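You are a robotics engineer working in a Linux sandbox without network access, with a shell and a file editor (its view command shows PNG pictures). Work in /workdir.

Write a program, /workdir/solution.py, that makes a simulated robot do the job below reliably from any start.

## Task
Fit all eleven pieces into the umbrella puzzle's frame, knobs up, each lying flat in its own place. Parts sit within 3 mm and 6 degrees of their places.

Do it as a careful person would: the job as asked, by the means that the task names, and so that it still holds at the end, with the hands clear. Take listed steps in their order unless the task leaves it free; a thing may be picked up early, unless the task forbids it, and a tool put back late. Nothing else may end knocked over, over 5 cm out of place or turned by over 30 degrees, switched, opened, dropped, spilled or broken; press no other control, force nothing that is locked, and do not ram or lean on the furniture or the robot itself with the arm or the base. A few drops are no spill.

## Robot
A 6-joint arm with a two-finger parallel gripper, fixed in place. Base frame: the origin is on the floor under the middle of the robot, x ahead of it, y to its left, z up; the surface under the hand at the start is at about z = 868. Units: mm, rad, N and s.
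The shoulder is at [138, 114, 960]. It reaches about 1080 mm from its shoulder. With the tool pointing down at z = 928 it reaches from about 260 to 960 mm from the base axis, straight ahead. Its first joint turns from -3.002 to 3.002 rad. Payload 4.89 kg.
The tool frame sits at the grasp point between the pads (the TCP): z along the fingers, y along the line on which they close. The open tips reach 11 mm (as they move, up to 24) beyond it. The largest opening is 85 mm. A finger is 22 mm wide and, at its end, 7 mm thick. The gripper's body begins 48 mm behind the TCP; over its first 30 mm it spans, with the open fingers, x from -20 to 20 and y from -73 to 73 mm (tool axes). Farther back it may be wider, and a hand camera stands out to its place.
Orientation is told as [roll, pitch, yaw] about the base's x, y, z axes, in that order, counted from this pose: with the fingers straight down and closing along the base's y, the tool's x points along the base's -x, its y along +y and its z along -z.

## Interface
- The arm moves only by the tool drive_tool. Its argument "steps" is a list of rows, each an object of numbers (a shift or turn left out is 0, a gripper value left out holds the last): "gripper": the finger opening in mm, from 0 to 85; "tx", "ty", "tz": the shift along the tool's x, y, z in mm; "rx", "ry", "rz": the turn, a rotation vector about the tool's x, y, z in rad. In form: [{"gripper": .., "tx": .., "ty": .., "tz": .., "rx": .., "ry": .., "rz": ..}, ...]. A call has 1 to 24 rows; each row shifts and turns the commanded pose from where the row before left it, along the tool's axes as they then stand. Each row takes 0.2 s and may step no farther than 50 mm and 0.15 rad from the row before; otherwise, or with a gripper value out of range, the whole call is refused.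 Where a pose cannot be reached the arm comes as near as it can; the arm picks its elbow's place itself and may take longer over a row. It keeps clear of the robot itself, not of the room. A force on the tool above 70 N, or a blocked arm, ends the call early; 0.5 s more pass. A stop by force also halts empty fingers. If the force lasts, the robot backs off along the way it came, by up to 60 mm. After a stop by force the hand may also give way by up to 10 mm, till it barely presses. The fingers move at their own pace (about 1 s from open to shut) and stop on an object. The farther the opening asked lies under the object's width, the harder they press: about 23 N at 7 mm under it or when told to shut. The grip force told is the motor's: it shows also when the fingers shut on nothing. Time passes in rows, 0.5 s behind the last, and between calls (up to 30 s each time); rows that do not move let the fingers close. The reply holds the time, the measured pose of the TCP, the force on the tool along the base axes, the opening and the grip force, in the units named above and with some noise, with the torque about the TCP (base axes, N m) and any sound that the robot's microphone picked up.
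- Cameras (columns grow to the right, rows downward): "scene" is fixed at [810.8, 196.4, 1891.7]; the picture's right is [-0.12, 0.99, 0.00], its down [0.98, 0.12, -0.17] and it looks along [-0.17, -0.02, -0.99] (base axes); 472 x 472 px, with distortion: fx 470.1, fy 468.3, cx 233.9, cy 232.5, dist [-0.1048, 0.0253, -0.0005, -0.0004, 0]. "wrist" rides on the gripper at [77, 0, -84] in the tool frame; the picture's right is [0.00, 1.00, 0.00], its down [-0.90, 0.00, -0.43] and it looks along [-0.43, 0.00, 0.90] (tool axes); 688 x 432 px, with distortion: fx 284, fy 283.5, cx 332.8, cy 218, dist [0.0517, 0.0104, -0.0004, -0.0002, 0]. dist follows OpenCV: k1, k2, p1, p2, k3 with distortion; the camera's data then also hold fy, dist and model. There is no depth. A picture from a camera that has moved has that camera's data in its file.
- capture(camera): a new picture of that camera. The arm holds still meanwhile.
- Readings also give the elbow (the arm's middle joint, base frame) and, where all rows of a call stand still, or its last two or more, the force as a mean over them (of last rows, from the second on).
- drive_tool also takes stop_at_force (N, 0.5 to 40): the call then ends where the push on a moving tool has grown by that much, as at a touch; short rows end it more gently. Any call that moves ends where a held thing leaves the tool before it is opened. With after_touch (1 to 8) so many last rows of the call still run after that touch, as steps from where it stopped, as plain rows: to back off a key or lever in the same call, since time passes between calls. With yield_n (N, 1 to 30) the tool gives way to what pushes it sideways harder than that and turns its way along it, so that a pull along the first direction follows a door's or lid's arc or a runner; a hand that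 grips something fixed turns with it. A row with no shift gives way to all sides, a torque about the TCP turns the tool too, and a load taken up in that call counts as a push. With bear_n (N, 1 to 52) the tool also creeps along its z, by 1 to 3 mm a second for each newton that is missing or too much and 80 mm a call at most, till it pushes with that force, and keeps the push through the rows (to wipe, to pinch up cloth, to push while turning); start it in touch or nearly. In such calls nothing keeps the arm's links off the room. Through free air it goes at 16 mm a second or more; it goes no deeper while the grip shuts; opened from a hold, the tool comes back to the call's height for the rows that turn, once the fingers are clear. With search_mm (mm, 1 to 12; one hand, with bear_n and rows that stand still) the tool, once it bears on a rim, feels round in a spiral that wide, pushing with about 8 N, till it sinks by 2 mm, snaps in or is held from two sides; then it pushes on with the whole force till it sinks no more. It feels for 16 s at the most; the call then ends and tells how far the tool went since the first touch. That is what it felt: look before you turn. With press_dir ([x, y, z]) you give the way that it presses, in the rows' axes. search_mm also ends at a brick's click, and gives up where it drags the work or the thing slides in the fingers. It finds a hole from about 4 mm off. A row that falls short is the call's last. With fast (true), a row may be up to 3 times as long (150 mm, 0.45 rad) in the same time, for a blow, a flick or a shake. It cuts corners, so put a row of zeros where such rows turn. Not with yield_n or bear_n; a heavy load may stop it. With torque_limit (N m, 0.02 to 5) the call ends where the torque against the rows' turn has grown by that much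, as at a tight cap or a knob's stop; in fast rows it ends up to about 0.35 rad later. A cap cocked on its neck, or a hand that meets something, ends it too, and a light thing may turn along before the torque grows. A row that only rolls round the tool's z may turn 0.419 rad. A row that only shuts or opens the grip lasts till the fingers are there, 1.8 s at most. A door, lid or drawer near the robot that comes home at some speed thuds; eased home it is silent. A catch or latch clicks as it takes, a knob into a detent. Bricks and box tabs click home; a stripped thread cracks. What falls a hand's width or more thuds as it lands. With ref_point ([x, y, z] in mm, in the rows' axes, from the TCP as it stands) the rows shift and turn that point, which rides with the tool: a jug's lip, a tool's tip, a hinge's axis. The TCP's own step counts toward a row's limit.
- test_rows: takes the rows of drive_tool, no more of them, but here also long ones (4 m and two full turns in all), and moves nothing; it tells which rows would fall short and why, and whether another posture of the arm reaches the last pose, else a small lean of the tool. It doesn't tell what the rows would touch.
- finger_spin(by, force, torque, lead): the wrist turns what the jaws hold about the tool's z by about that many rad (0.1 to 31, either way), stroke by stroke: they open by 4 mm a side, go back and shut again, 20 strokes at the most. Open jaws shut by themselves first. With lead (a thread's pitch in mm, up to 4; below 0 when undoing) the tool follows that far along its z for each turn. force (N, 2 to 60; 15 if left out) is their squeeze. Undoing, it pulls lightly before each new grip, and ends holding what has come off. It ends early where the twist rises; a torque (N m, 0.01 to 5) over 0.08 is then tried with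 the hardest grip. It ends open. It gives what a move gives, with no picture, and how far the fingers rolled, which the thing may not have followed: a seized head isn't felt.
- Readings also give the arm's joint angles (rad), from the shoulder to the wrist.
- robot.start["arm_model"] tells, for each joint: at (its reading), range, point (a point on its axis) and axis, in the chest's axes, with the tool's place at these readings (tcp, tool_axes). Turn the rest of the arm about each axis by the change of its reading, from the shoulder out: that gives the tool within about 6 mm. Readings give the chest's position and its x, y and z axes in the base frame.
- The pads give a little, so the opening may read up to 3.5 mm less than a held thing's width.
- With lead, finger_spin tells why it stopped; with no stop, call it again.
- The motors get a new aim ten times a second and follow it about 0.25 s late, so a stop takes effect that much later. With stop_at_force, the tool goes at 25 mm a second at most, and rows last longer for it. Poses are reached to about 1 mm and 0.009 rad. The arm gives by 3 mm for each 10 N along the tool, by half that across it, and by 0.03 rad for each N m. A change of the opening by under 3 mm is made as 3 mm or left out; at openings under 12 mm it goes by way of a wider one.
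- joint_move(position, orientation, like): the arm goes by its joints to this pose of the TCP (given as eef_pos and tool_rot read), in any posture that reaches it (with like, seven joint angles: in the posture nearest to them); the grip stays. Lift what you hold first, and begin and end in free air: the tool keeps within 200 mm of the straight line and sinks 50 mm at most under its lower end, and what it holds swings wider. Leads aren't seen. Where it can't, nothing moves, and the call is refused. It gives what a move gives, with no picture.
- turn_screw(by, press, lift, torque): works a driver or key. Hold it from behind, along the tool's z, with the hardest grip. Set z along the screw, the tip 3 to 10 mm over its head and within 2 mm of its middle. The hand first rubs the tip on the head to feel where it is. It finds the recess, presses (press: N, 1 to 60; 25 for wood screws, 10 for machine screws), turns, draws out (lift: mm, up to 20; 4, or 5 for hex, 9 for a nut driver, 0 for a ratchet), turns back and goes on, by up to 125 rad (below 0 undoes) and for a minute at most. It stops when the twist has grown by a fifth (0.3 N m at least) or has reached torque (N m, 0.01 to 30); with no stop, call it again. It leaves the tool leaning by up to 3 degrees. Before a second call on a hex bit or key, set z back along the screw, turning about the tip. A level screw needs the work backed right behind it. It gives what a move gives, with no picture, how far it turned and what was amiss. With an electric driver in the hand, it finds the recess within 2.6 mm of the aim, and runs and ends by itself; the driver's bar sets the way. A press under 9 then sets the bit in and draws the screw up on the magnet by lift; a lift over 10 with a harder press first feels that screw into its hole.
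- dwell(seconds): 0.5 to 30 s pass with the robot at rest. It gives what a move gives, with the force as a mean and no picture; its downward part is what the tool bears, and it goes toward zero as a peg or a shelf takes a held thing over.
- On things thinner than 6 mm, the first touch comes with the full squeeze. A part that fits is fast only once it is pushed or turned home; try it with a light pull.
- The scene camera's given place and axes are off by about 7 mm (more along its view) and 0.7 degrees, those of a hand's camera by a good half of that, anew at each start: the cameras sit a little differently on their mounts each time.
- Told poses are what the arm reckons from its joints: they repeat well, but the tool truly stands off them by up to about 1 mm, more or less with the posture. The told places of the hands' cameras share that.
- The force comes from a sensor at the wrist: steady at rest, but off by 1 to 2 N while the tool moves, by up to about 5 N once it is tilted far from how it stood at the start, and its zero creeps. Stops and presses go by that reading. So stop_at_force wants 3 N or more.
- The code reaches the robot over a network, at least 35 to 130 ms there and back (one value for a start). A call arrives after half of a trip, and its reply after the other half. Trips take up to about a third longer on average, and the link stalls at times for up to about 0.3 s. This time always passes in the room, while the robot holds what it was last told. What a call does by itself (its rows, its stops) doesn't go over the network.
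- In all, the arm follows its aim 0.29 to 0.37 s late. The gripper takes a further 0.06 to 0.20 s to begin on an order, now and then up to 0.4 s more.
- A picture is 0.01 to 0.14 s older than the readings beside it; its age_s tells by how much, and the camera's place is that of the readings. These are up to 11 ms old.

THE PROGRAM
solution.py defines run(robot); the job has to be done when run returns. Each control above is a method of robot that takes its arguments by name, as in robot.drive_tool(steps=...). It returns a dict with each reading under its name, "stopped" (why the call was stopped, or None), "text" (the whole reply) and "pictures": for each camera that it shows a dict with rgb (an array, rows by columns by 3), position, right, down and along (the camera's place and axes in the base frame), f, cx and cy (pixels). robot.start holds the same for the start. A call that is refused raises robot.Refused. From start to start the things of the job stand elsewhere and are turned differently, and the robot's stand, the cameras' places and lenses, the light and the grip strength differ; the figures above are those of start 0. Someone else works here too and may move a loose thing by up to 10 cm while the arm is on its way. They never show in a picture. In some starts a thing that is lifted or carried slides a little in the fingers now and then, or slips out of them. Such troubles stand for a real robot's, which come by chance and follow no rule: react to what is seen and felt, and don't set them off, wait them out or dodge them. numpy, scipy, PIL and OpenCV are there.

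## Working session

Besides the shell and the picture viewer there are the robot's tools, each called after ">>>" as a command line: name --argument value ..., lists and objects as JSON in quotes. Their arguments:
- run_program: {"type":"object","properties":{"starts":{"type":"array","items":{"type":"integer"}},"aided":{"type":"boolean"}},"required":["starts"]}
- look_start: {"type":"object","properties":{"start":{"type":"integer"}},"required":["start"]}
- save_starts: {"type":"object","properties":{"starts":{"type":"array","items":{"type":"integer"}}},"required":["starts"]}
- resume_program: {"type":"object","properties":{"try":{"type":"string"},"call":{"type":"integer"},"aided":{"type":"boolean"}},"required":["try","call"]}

Start 0 reads:
time_s: 0.0
eef_pos: [603.6, -213.3, 1113.8]
tool_rot: [0.0, 0.0, 0.0]
ft_force: [0.0, 0.0, 0.0]
moment: [0.0, 0.0, 0.0]
grip_width: 85.2
finger_force: 0.0
joint angles: [-0.606, 0.182, 0.0, 1.447, 1.628, 1.571, -0.606]
elbow: [126.9, -38.0, 1378.0]
chest position: [-0.1, -0.1, 960.1]
chest axes: [[1.0, -0.0002, 0.0], [0.0002, 1.0, 0.0], [0.0, 0.0, 1.0]]
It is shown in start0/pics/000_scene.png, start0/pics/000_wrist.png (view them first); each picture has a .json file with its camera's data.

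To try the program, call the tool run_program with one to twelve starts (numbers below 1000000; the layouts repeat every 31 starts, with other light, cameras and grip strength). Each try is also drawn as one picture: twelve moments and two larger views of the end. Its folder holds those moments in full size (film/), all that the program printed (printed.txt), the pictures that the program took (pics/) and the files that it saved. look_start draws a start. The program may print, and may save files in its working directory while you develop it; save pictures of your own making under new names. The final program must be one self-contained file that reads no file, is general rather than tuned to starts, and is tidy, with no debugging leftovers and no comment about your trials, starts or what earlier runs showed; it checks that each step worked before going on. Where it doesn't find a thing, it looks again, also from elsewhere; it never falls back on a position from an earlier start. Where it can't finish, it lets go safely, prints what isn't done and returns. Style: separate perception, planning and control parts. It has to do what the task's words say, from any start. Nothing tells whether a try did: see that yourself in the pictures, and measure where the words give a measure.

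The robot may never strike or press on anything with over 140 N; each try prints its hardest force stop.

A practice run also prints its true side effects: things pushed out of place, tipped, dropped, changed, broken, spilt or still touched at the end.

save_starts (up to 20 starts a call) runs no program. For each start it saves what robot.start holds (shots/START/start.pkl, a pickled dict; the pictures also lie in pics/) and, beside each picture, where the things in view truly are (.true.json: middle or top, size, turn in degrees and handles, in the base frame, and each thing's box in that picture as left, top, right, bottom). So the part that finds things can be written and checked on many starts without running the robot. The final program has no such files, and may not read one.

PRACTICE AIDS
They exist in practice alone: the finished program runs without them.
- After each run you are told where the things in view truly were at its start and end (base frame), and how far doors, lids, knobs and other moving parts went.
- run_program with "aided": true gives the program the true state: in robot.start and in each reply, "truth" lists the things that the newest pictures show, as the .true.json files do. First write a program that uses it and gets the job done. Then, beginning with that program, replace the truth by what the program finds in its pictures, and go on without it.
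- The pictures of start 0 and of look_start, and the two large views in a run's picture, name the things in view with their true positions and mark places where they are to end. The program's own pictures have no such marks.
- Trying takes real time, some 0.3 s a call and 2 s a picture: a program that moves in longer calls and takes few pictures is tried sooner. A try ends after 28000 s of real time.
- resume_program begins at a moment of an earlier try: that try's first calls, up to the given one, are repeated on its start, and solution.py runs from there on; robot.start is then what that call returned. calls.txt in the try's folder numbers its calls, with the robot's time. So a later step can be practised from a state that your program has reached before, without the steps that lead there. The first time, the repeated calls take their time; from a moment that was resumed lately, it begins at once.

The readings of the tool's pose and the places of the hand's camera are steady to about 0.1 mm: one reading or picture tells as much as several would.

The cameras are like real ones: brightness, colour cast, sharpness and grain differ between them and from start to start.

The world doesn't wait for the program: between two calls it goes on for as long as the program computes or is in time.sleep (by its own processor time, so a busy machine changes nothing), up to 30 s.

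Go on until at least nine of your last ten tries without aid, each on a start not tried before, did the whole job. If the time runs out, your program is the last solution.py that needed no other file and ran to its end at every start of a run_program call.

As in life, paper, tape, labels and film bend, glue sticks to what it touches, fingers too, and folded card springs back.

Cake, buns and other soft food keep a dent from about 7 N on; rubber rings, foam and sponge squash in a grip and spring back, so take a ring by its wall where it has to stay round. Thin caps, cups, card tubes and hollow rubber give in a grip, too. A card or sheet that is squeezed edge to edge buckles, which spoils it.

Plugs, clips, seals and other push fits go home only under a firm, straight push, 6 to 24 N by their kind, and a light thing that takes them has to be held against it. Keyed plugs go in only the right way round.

```bash
cd /workdir; ls -laR . | head -50; cat start0/pics/*.json; nproc; python3 -c "import cv2,sys,scipy,numpy;print(cv2.__version__,sys.version,scipy.__version__,numpy.__version__)"
```

```text
.:
total 16
drwxr-xr-x  4 agent agent 4096 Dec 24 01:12 .
drwxr-xr-x 22 root  root  4096 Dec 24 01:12 ..
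drwxr-xr-x  2 agent agent 4096 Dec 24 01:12 pics
drwxr-xr-x  3 agent agent 4096 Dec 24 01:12 start0

./pics:
total 8
drwxr-xr-x 2 agent agent 4096 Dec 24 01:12 .
drwxr-xr-x 4 agent agent 4096 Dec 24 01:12 ..

./start0:
total 12
drwxr-xr-x 3 agent agent 4096 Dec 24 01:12 .
drwxr-xr-x 4 agent agent 4096 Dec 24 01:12 ..
drwxr-xr-x 2 agent agent 4096 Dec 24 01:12 pics

./start0/pics:
total 704
drwxr-xr-x 2 agent agent   4096 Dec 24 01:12 .
drwxr-xr-x 3 agent agent   4096 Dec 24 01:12 ..
-rw-r--r-- 1 agent agent    276 Jan  1  1970 000_scene.json
-rw-r--r-- 1 agent agent 338164 Jan  1  1970 000_scene.png
-rw-r--r-- 1 agent agent    275 Jan  1  1970 000_wrist.json
-rw-r--r-- 1 agent agent 363278 Jan  1  1970 000_wrist.png
{"position": [810.8, 196.4, 1891.7], "right": [-0.1201, 0.9928, 0.0], "down": [0.9782, 0.1183, -0.1706], "along": [-0.1694, -0.0205, -0.9853], "f": 470.1, "cx": 233.9, "cy": 232.5, "fy": 468.3, "dist": [-0.1048, 0.0253, -0.0005, -0.0004, 0], "model": "radial", "age_s": 0.038}{"position": [526.3, -213.5, 1197.5], "right": [-0.0002, 1.0, -0.0025], "down": [0.9027, 0.0012, 0.4303], "along": [0.4303, -0.0021, -0.9027], "f": 284.0, "cx": 332.8, "cy": 218.0, "fy": 283.5, "dist": [0.0517, 0.0104, -0.0004, -0.0002, 0], "model": "radial", "age_s": 0.043}2
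4.12.0 3.13.15 (main, Aug  5 2026, 12:25:43) [GCC 15.3.0] 1.16.1 2.3.5
```

View /workdir/start0/pics/000_scene.png

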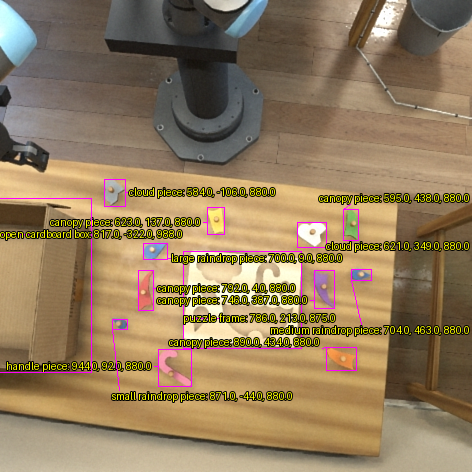

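View /workdir/start0/pics/000_wrist.png

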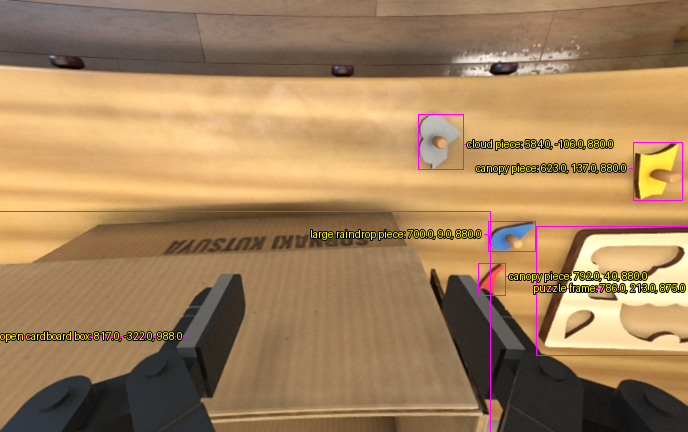

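>>> save_starts --starts '[0,1,2,3,4,5,6,7,8,9,10,11,12,13,14,15,16,17,18,19]'

```text
shots/0: start.pkl, pics/000_scene.true.json, pics/000_wrist.true.json
shots/1: start.pkl, pics/000_scene.true.json, pics/000_wrist.true.json
shots/2: start.pkl, pics/000_scene.true.json, pics/000_wrist.true.json
shots/3: start.pkl, pics/000_scene.true.json, pics/000_wrist.true.json
shots/4: start.pkl, pics/000_scene.true.json, pics/000_wrist.true.json
shots/5: start.pkl, pics/000_scene.true.json, pics/000_wrist.true.json
shots/6: start.pkl, pics/000_scene.true.json, pics/000_wrist.true.json
shots/7: start.pkl, pics/000_scene.true.json, pics/000_wrist.true.json
shots/8: start.pkl, pics/000_scene.true.json, pics/000_wrist.true.json
shots/9: start.pkl, pics/000_scene.true.json, pics/000_wrist.true.json
shots/10: start.pkl, pics/000_scene.true.json, pics/000_wrist.true.json
shots/11: start.pkl, pics/000_scene.true.json, pics/000_wrist.true.json
shots/12: start.pkl, pics/000_scene.true.json, pics/000_wrist.true.json
shots/13: start.pkl, pics/000_scene.true.json, pics/000_wrist.true.json
shots/14: start.pkl, pics/000_scene.true.json, pics/000_wrist.true.json
shots/15: start.pkl, pics/000_scene.true.json, pics/000_wrist.true.json
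shots/16: start.pkl, pics/000_scene.true.json, pics/000_wrist.true.json
shots/17: start.pkl, pics/000_scene.true.json, pics/000_wrist.true.json
shots/18: start.pkl, pics/000_scene.true.json, pics/000_wrist.true.json
shots/19: start.pkl, pics/000_scene.true.json, pics/000_wrist.true.json
```

```bash
cd /workdir; ls -R shots | head -30; ls pics | head; cat shots/0/pics/*scene.true.json
```

```text
shots:
0
1
10
11
12
13
14
15
16
17
18
19
2
3
4
5
6
7
8
9

shots/0:
pics
start.pkl

shots/0/pics:
000_scene.json
000_scene.png
000_scene.true.json
{"time_s": 0.0, "things": [{"name": "puzzle frame", "centre": [786.0, 213.0, 875.0], "size": [240.0, 190.0, 15.0], "yaw": -88.0, "tilt": 0, "foot_top_z": [868.0, 883.0], "box": [183, 251, 301, 348]}, {"name": "canopy piece", "centre": [792.0, 4.0, 880.0], "size": [60.0, 69.0, 25.0], "yaw": 123.0, "tilt": 0, "foot_top_z": [868.0, 893.0], "box": [138, 270, 153, 310]}, {"name": "canopy piece", "centre": [890.0, 434.0, 880.0], "size": [37.0, 63.0, 25.0], "yaw": 176.0, "tilt": 0, "foot_top_z": [868.0, 893.0], "box": [326, 347, 356, 370]}, {"name": "canopy piece", "centre": [623.0, 137.0, 880.0], "size": [31.0, 57.0, 25.0], "yaw": -72.0, "tilt": 0, "foot_top_z": [868.0, 893.0], "box": [207, 207, 224, 234]}, {"name": "canopy piece", "centre": [595.0, 438.0, 880.0], "size": [37.0, 63.0, 25.0], "yaw": 79.0, "tilt": 0, "foot_top_z": [868.0, 893.0], "box": [343, 209, 358, 240]}, {"name": "canopy piece", "centre": [746.0, 387.0, 880.0], "size": [60.0, 69.0, 25.0], "yaw": -99.0, "tilt": 0, "foot_top_z": [868.0, 893.0], "box": [314, 270, 334, 308]}, {"name": "handle piece", "centre": [944.0, 92.0, 880.0], "size": [50.0, 88.0, 25.0], "yaw": -24.0, "tilt": 0, "foot_top_z": [868.0, 893.0], "box": [158, 349, 191, 386]}, {"name": "cloud piece", "centre":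 [621.0, 349.0, 880.0], "size": [58.0, 52.0, 25.0], "yaw": 62.0, "tilt": 0, "foot_top_z": [868.0, 893.0], "box": [297, 222, 326, 247]}, {"name": "cloud piece", "centre": [584.0, -106.0, 880.0], "size": [49.0, 47.0, 25.0], "yaw": -124.0, "tilt": 0, "foot_top_z": [868.0, 893.0], "box": [104, 179, 125, 206]}, {"name": "large raindrop piece", "centre": [700.0, 9.0, 880.0], "size": [33.0, 54.0, 25.0], "yaw": 51.0, "tilt": 0, "foot_top_z": [868.0, 893.0], "box": [143, 243, 167, 259]}, {"name": "medium raindrop piece", "centre": [704.0, 463.0, 880.0], "size": [39.0, 27.0, 25.0], "yaw": -59.0, "tilt": 0, "foot_top_z": [868.0, 893.0], "box": [351, 269, 371, 280]}, {"name": "small raindrop piece", "centre": [871.0, -44.0, 880.0], "size": [21.0, 32.0, 25.0], "yaw": -180.0, "tilt": 0, "foot_top_z": [868.0, 893.0], "box": [112, 319, 127, 329]}, {"name": "open cardboard box", "centre": [817.0, -322.0, 988.0], "size": [408.0, 317.0, 240.0], "yaw": -87.0, "tilt": 0, "foot_top_z": [868.0, 1108.0], "box": [-15, 198, 91, 372]}]}
```

>>> save_starts --starts '[20,21,22,23,24,25,26,27,28,29,30,31,32,33,34,35,36,37,38,39]'

```text
shots/20: start.pkl, pics/000_scene.true.json, pics/000_wrist.true.json
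shots/21: start.pkl, pics/000_scene.true.json, pics/000_wrist.true.json
shots/22: start.pkl, pics/000_scene.true.json, pics/000_wrist.true.json
shots/23: start.pkl, pics/000_scene.true.json, pics/000_wrist.true.json
shots/24: start.pkl, pics/000_scene.true.json, pics/000_wrist.true.json
shots/25: start.pkl, pics/000_scene.true.json, pics/000_wrist.true.json
shots/26: start.pkl, pics/000_scene.true.json, pics/000_wrist.true.json
shots/27: start.pkl, pics/000_scene.true.json, pics/000_wrist.true.json
shots/28: start.pkl, pics/000_scene.true.json, pics/000_wrist.true.json
shots/29: start.pkl, pics/000_scene.true.json, pics/000_wrist.true.json
shots/30: start.pkl, pics/000_scene.true.json, pics/000_wrist.true.json
shots/31: start.pkl, pics/000_scene.true.json, pics/000_wrist.true.json
shots/32: start.pkl, pics/000_scene.true.json, pics/000_wrist.true.json
shots/33: start.pkl, pics/000_scene.true.json, pics/000_wrist.true.json
shots/34: start.pkl, pics/000_scene.true.json, pics/000_wrist.true.json
shots/35: start.pkl, pics/000_scene.true.json, pics/000_wrist.true.json
shots/36: start.pkl, pics/000_scene.true.json, pics/000_wrist.true.json
shots/37: start.pkl, pics/000_scene.true.json, pics/000_wrist.true.json
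shots/38: start.pkl, pics/000_scene.true.json, pics/000_wrist.true.json
shots/39: start.pkl, pics/000_scene.true.json, pics/000_wrist.true.json
```

```bash
cd /workdir; cat > mont.py <<'E'
import cv2,numpy as np,pickle
for k in range(0,36,12):
    ims=[];w=[]
    for s in range(k,k+12):
        d=pickle.load(open(f'shots/{s}/start.pkl','rb'))
        im=d['pictures']['scene']['rgb'][...,::-1].copy()
        cv2.putText(im,str(s),(5,20),0,0.7,(0,0,255),2)
        ims.append(im)
        im=d['pictures']['wrist']['rgb'][...,::-1].copy()
        cv2.putText(im,str(s),(5,20),0,0.7,(0,0,255),2)
        w.append(im)
    cv2.imwrite(f'/tmp/m{k}.png',np.vstack([np.hstack(ims[i:i+4]) for i in (0,4,8)]))
    cv2.imwrite(f'/tmp/w{k}.png',np.vstack([np.hstack(w[i:i+3]) for i in (0,3,6,9)]))
d=pickle.load(open(f'shots/0/start.pkl','rb'))
for k,v in d.items():
    if k!='pictures': print(k,v)
print({k:v for k,v in d['pictures']['wrist'].items() if k!='rgb'})
E
python3 mont.py
```

```text
stopped None
text time_s: 0.0
eef_pos: [603.6, -213.3, 1113.8]
tool_rot: [0.0, 0.0, 0.0]
ft_force: [0.0, 0.0, 0.0]
moment: [0.0, 0.0, 0.0]
grip_width: 85.2
finger_force: 0.0
joint angles: [-0.606, 0.182, 0.0, 1.447, 1.628, 1.571, -0.606]
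elbow: [126.9, -38.0, 1378.0]
chest position: [-0.1, -0.1, 960.1]
chest axes: [[1.0, -0.0002, 0.0], [0.0002, 1.0, 0.0], [0.0, 0.0, 1.0]]
time_s 0.0
eef_pos [603.6, -213.3, 1113.8]
tool_rot [0.0, 0.0, 0.0]
ft_force [0.0, 0.0, 0.0]
moment [0.0, 0.0, 0.0]
grip_width 85.2
finger_force 0.0
joint angles [-0.606, 0.182, 0.0, 1.447, 1.628, 1.571, -0.606]
elbow [126.9, -38.0, 1378.0]
chest position [-0.1, -0.1, 960.1]
chest axes [[1.0, -0.0002, 0.0], [0.0002, 1.0, 0.0], [0.0, 0.0, 1.0]]
arm_model {'at': [-0.60493, 0.18186, 0.0, 1.44618, 1.62892, 1.57097, -0.60493], 'range': [[-2.96706, 2.96706], [-1.65806, 1.95477], [0.0, 0.0], [0.03491, 2.86234], [-1.15192, 4.76475], [-2.96706, 2.96706], [-3.05433, 3.05433]], 'point': [[60.0, 0.0, 0.0], [138.5, 113.5, 0.0], [138.5, 113.5, 0.0], [127.2, -37.9, 418.0], [449.1, -260.5, 395.6], [521.3, -156.1, 395.6], [603.6, -213.0, 295.7]], 'axis': [[0.0, 0.0, 1.0], [0.5688, 0.8225, 0.0], [0.0, 0.0, 0.0], [0.5688, 0.8225, 0.0], [-0.5688, -0.8225, 0.0], [-0.8225, 0.5688, -0.001], [0.0007, -0.0008, -1.0]], 'slides': [False, False, False, False, False, False, False], 'tcp': [603.7, -213.1, 153.7], 'tool_axes': [[-1.0, 0.0, -0.0007], [0.0, 1.0, -0.0008], [0.0007, -0.0008, -1.0]]}
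{'position': array([ 526.3, -213.5, 1197.5]), 'right': array([-2.0e-04,  1.0e+00, -2.5e-03]), 'down': array([0.9027, 0.0012, 0.4303]), 'along': array([ 0.4303, -0.0021, -0.9027]), 'f': 284.0, 'cx': 332.8, 'cy': 218.0, 'fy': 283.5, 'dist': array([ 0.0517,  0.0104, -0.0004, -0.0002,  0.    ]), 'model': 'radial', 'age_s': 0.043}
```

View /tmp/m0.png

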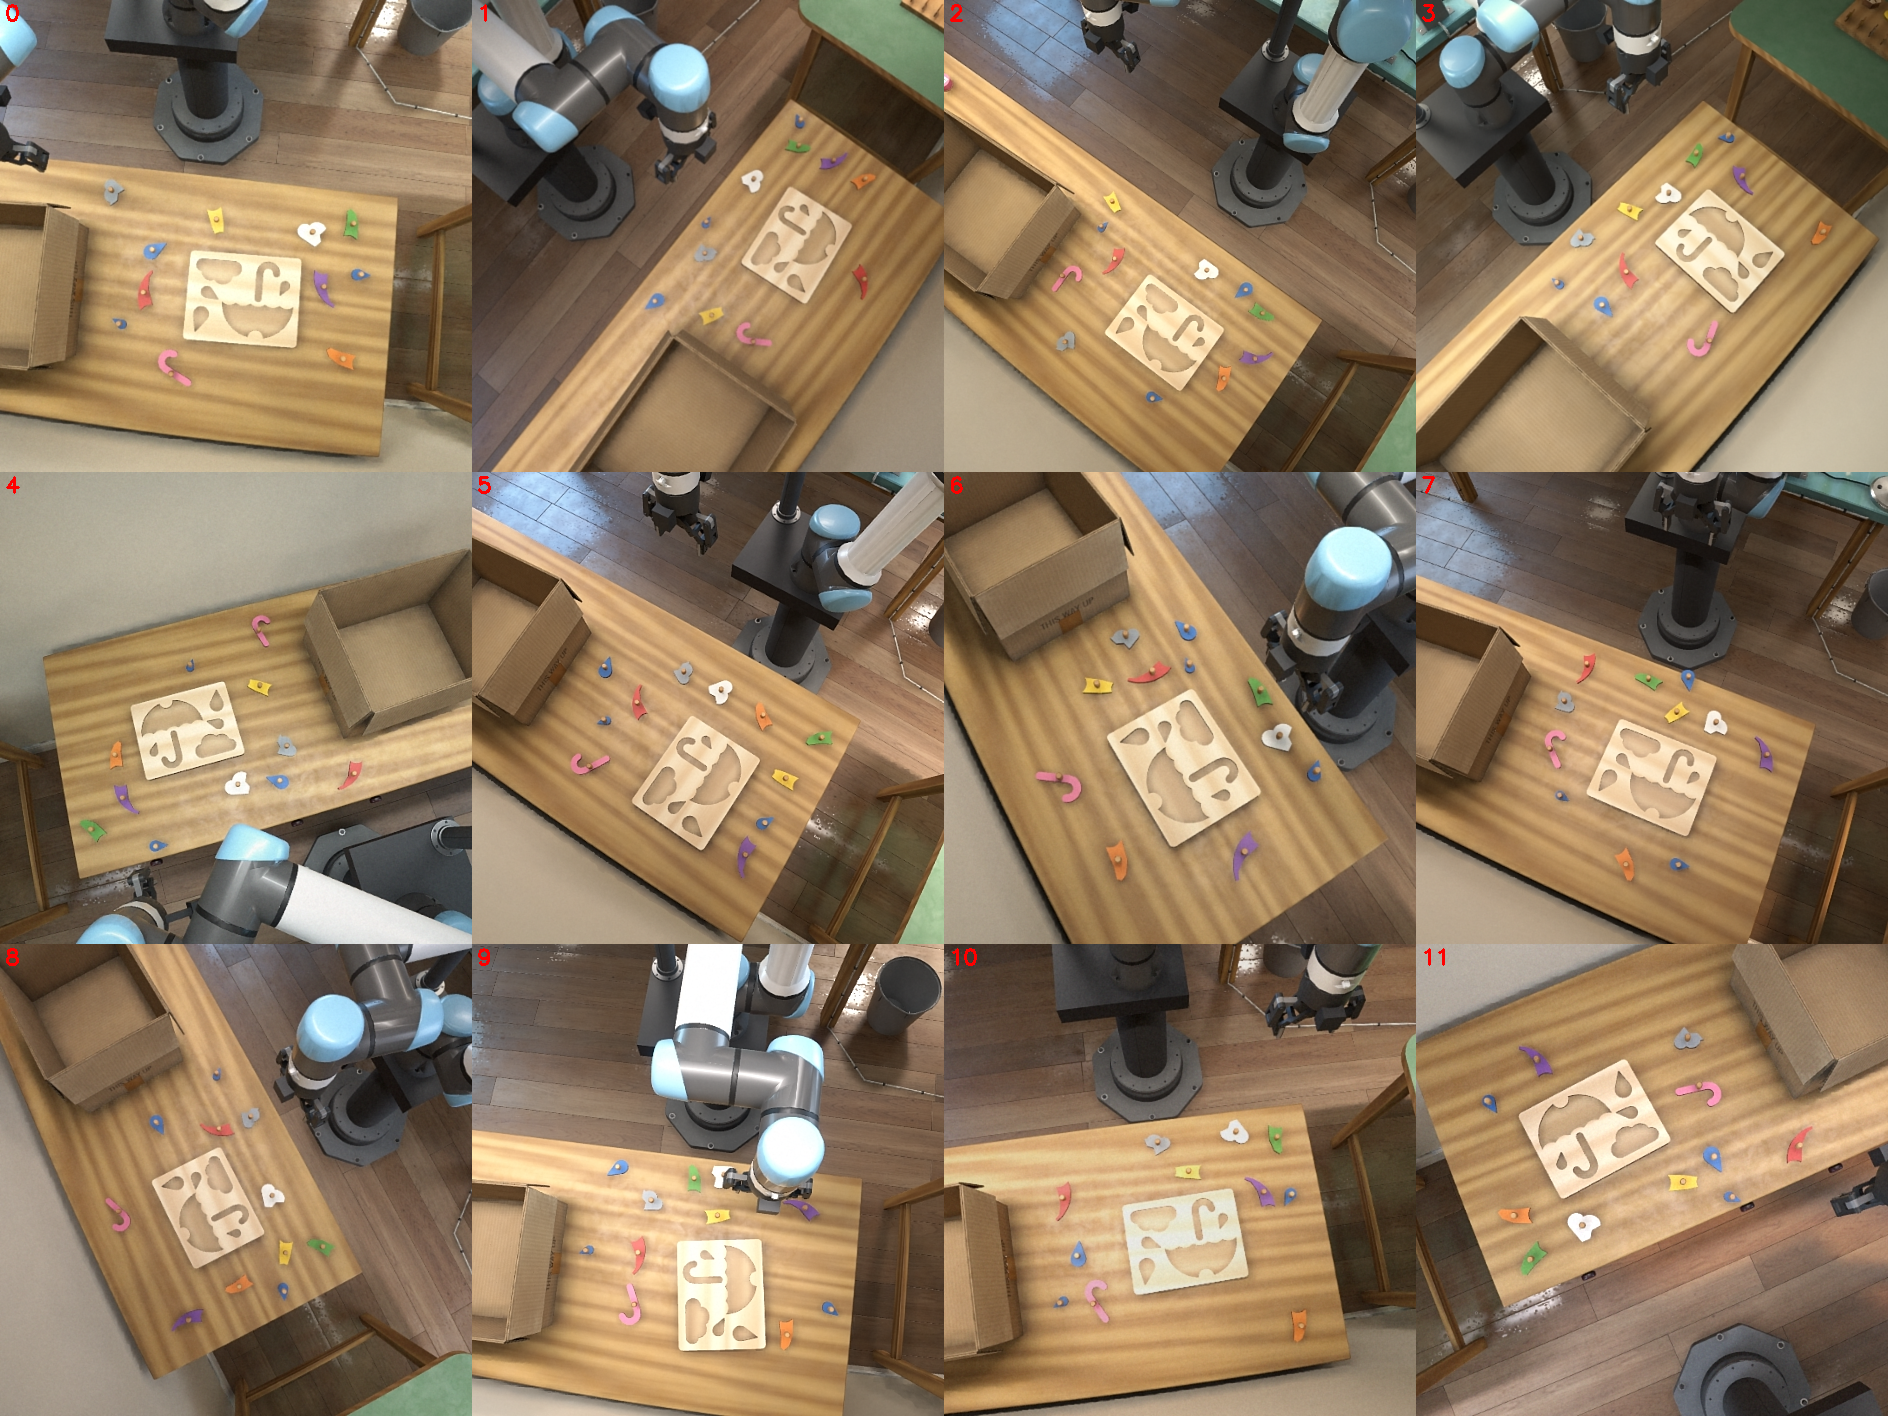

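View /tmp/m12.png

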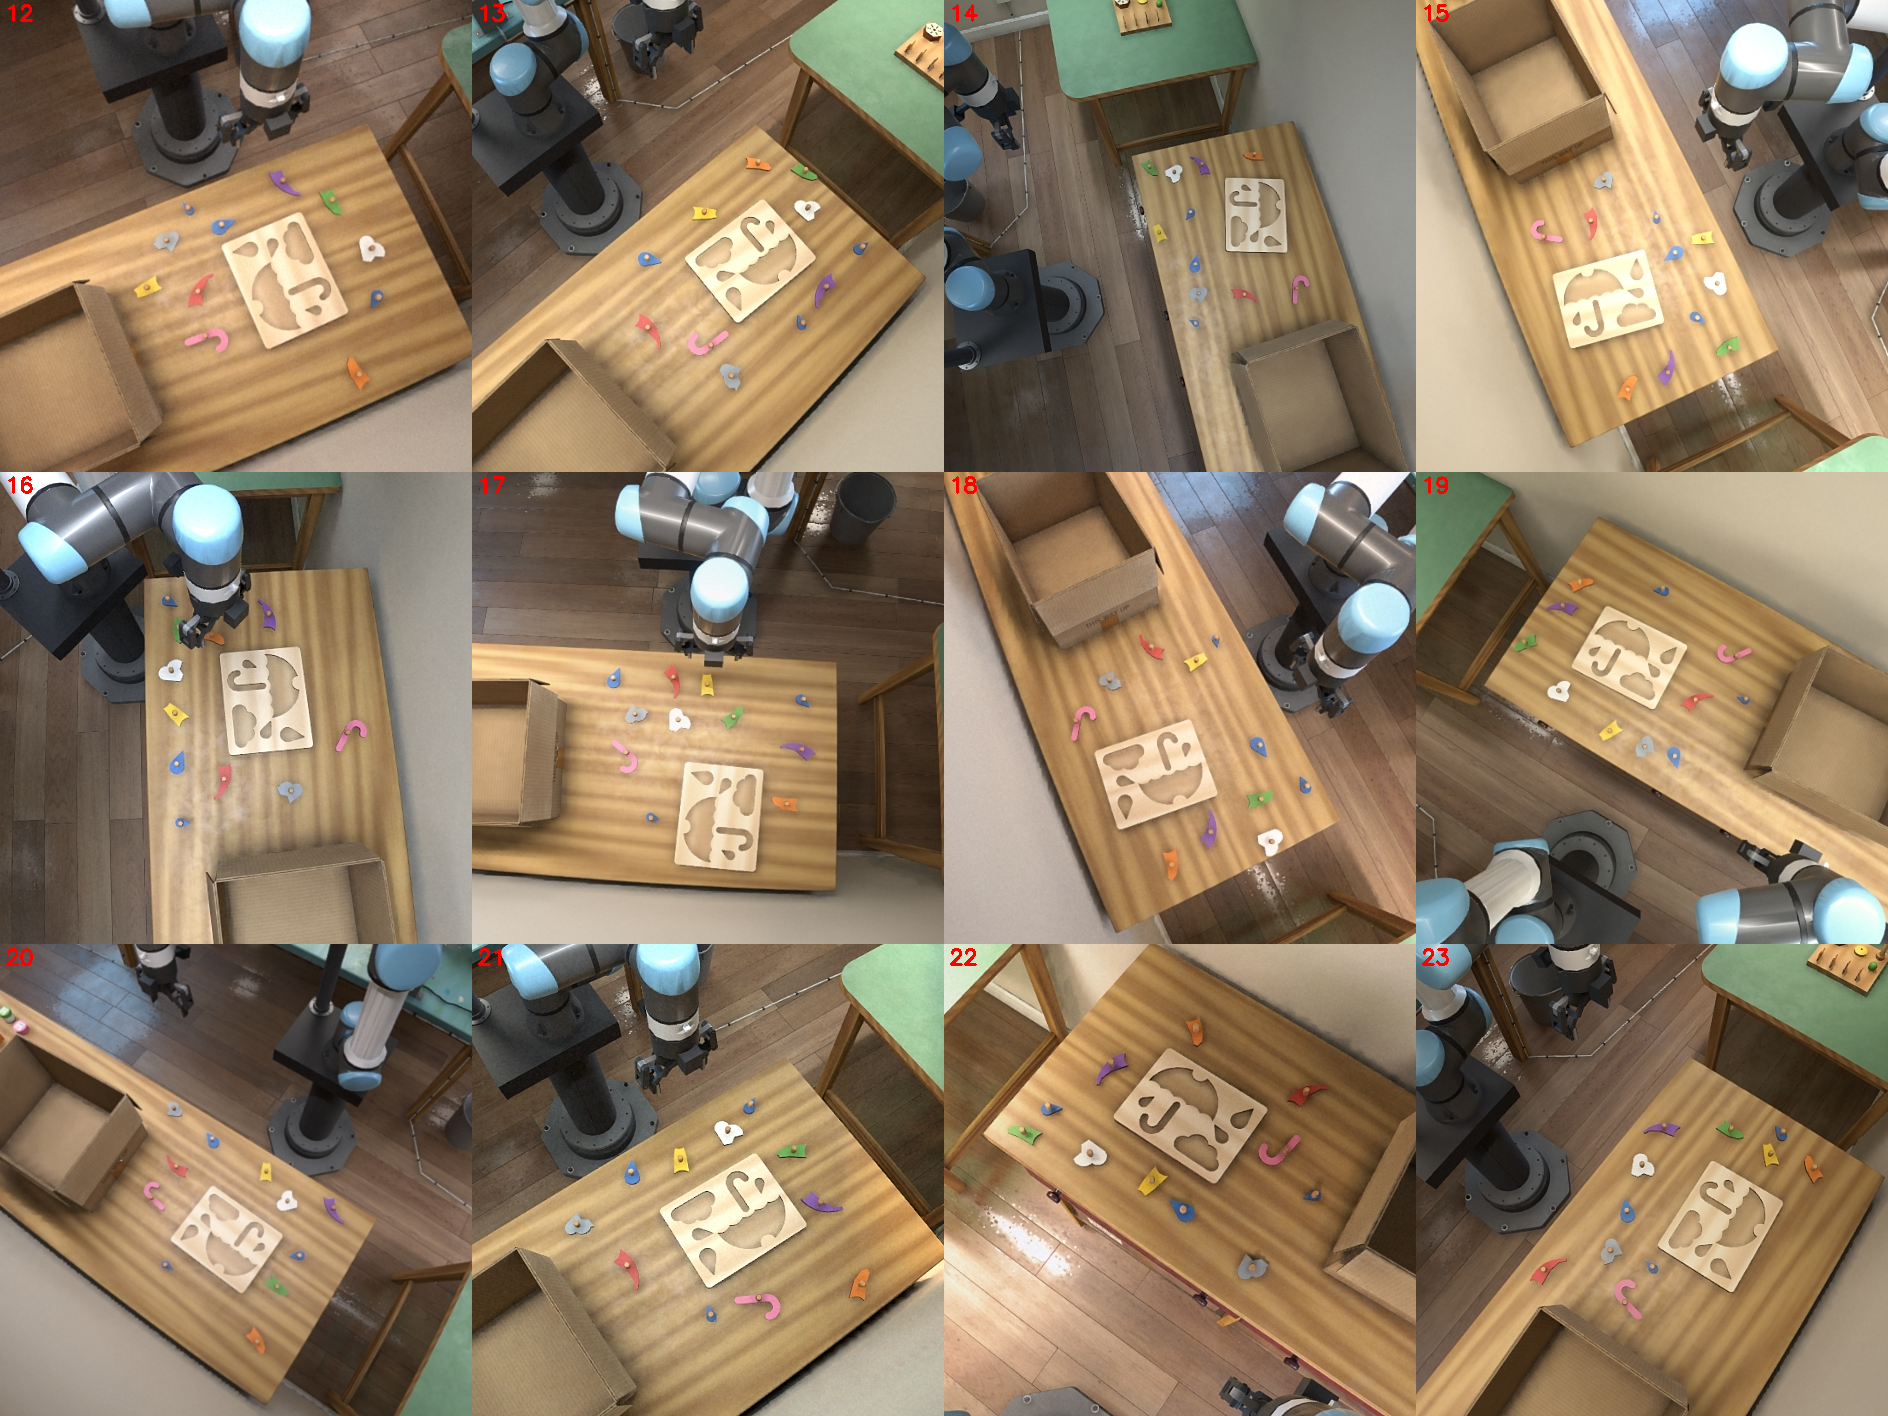

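View /tmp/m24.png

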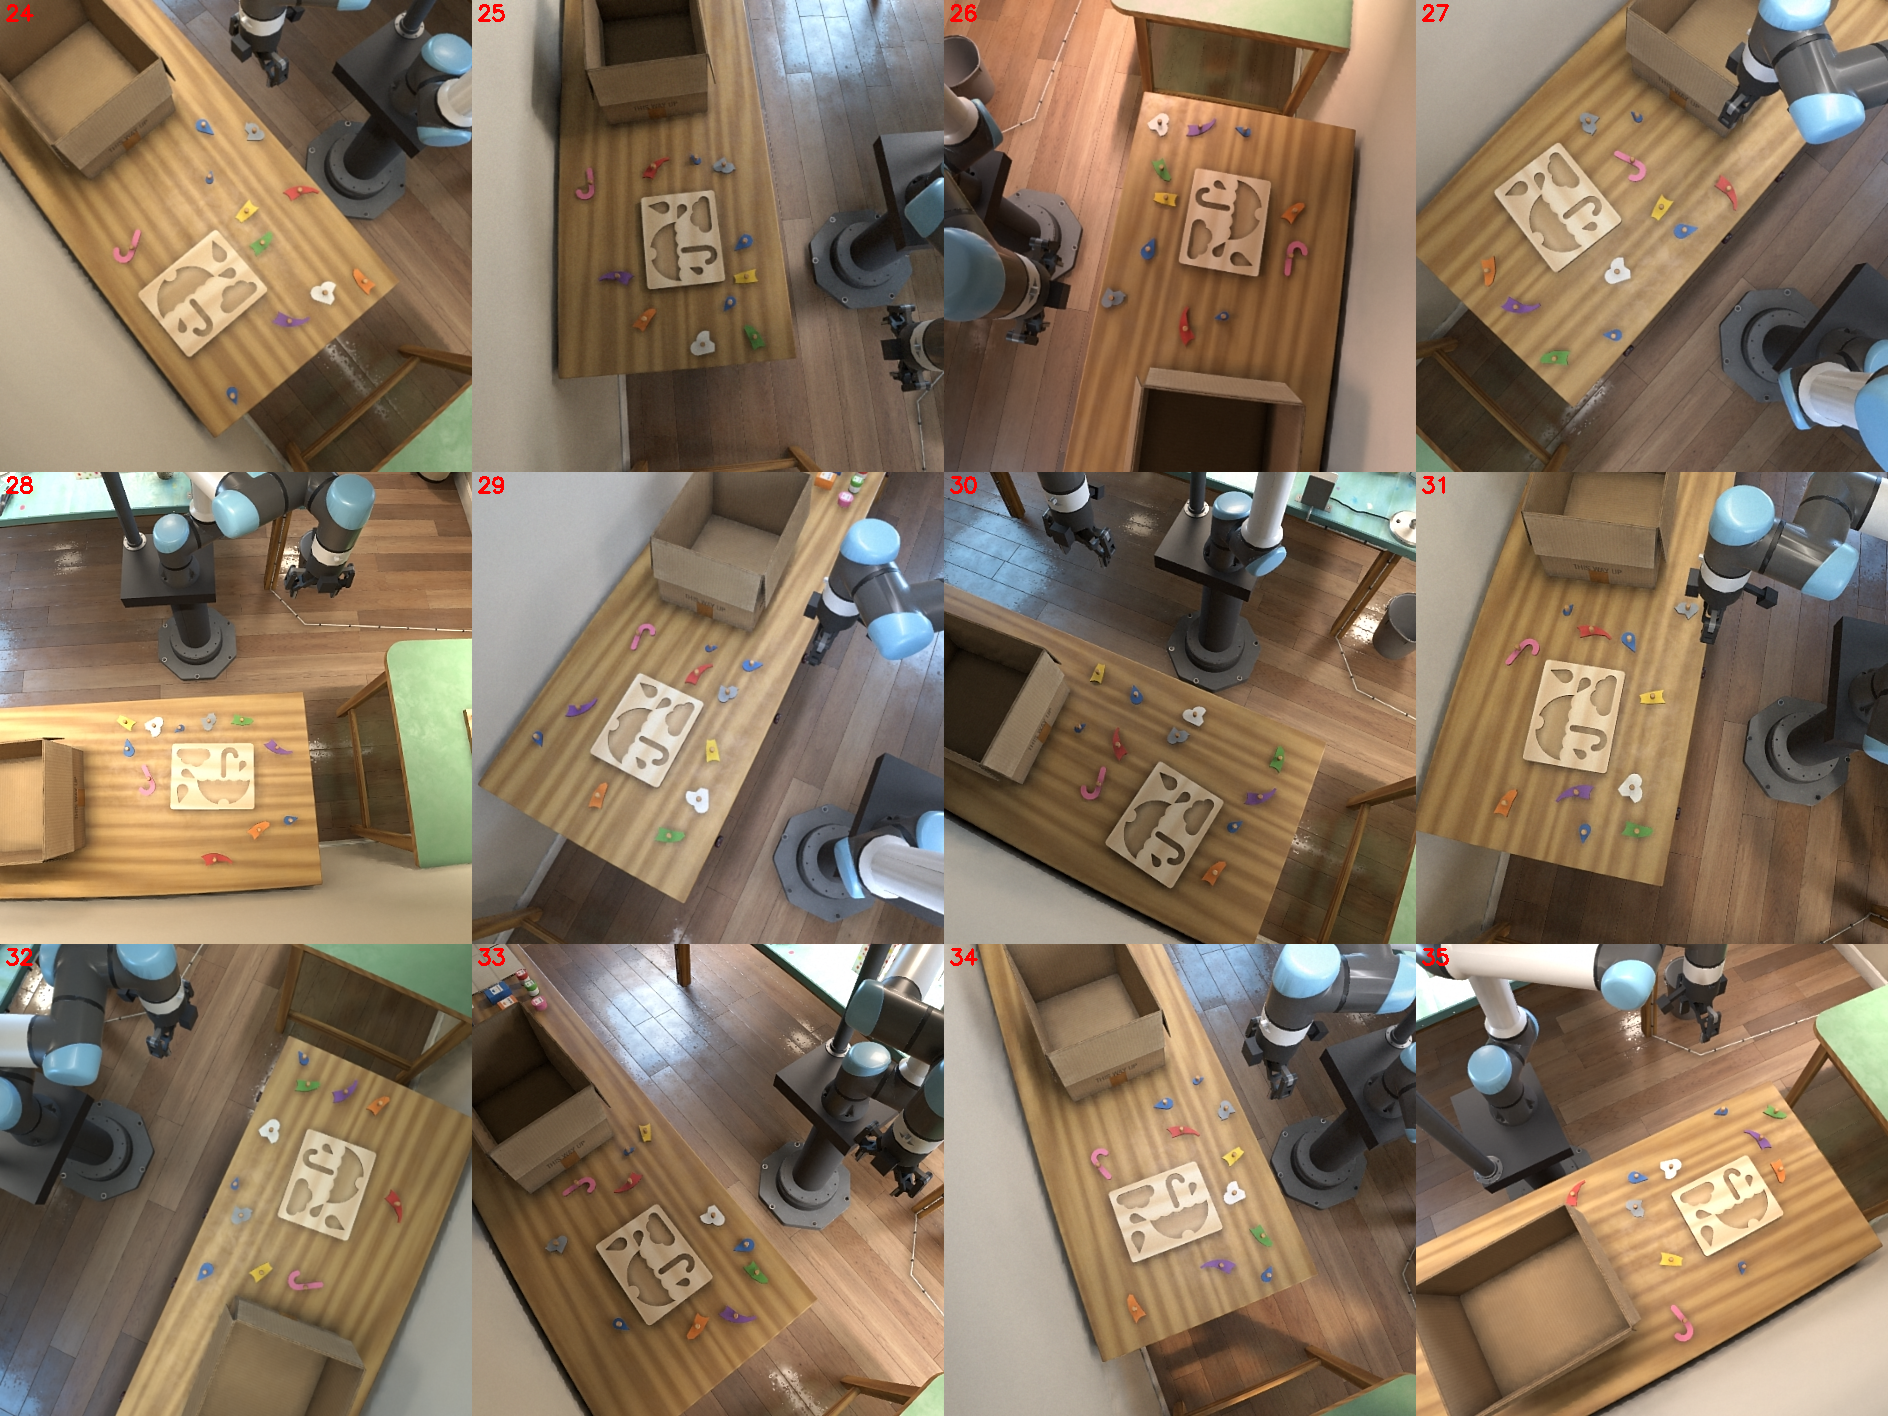

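View /tmp/w0.png

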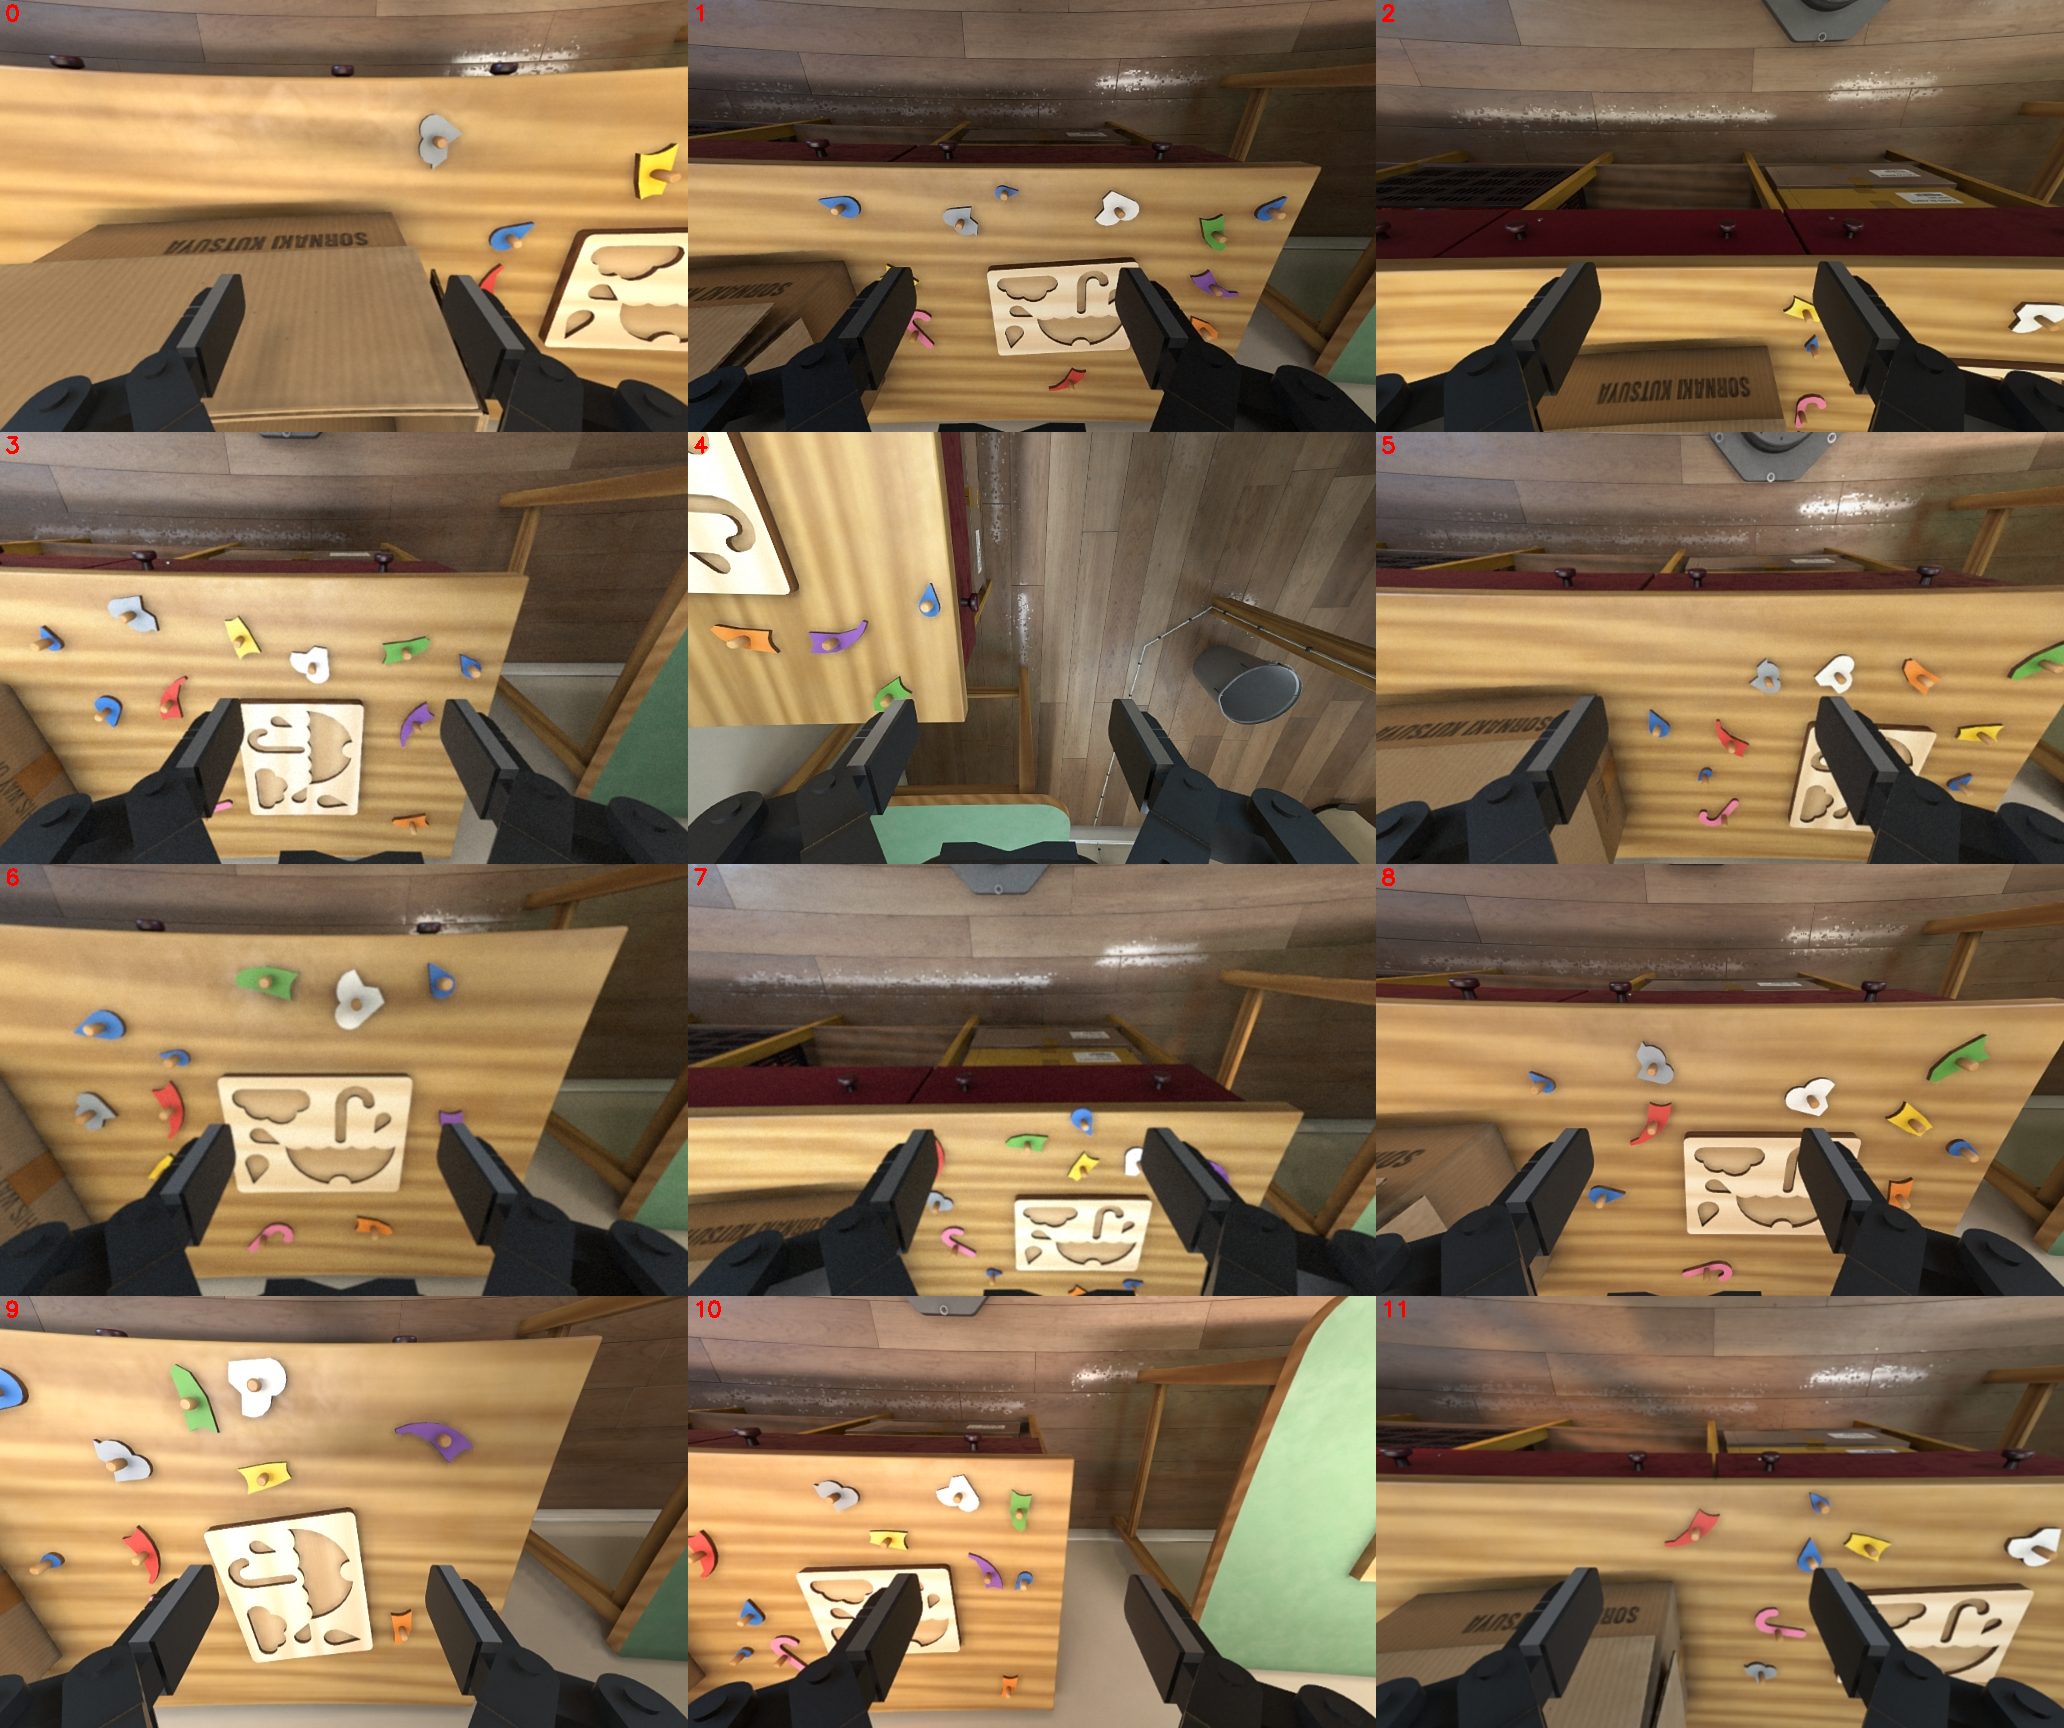

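```bash
cd /workdir; cat > stats.py <<'E'
import json,pickle,numpy as np
for s in range(40):
    d=pickle.load(open(f'shots/{s}/start.pkl','rb'))
    T=json.load(open(f'shots/{s}/pics/000_scene.true.json'))['things']
    f=[t for t in T if t['name']=='puzzle frame'][0]
    b=[t for t in T if 'box' in t['name'] and 'card' in t['name']]
    P=np.array([t['centre'] for t in T if 'piece' in t['name']])
    r=np.hypot(P[:,0]-60,P[:,1])
    b=b[0];a=np.radians(b['yaw']);R=np.array([[np.cos(a),-np.sin(a)],[np.sin(a),np.cos(a)]])
    q=np.abs((P[:,:2]-b['centre'][:2])@R)-np.array(b['size'][:2])/2
    db=np.linalg.norm(np.maximum(q,0),axis=1).min()
    w=d['pictures']['wrist']
    print(s,np.round(d['eef_pos']).astype(int),round(d['tool_rot'][2],2),'ch',int(d['chest position'][2]),'fr',np.int32(f['centre']),int(f['yaw']),len(P),'r',int(r.min()),int(r.max()),'box',np.int32(b['centre'][:2]),int(b['yaw']),'d',int(db),'f',w['f'],np.round(d['joint angles'],1)[[0,4,5,6]])
print(set(t['name'] for s in range(40) for t in json.load(open(f'shots/{s}/pics/000_scene.true.json'))['things']))
print(set((t['name'],tuple(t['size']),t['tilt']) for s in range(40) for t in json.load(open(f'shots/{s}/pics/000_scene.true.json'))['things']))
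E
python3 stats.py
```

```text
0 [ 604 -213 1114] 0.0 ch 960 fr [786 213 875] -88 11 r 534 936 box [ 817 -322] -87 d 67 f 284.0 [-0.6  1.6  1.6 -0.6]Traceback (most recent call last):
  File "/workdir/stats.py", line 9, in <module>
    b=b[0];a=np.radians(b['yaw']);R=np.array([[np.cos(a),-np.sin(a)],[np.sin(a),np.cos(a)]])
      ~^^^
IndexError: list index out of range
```

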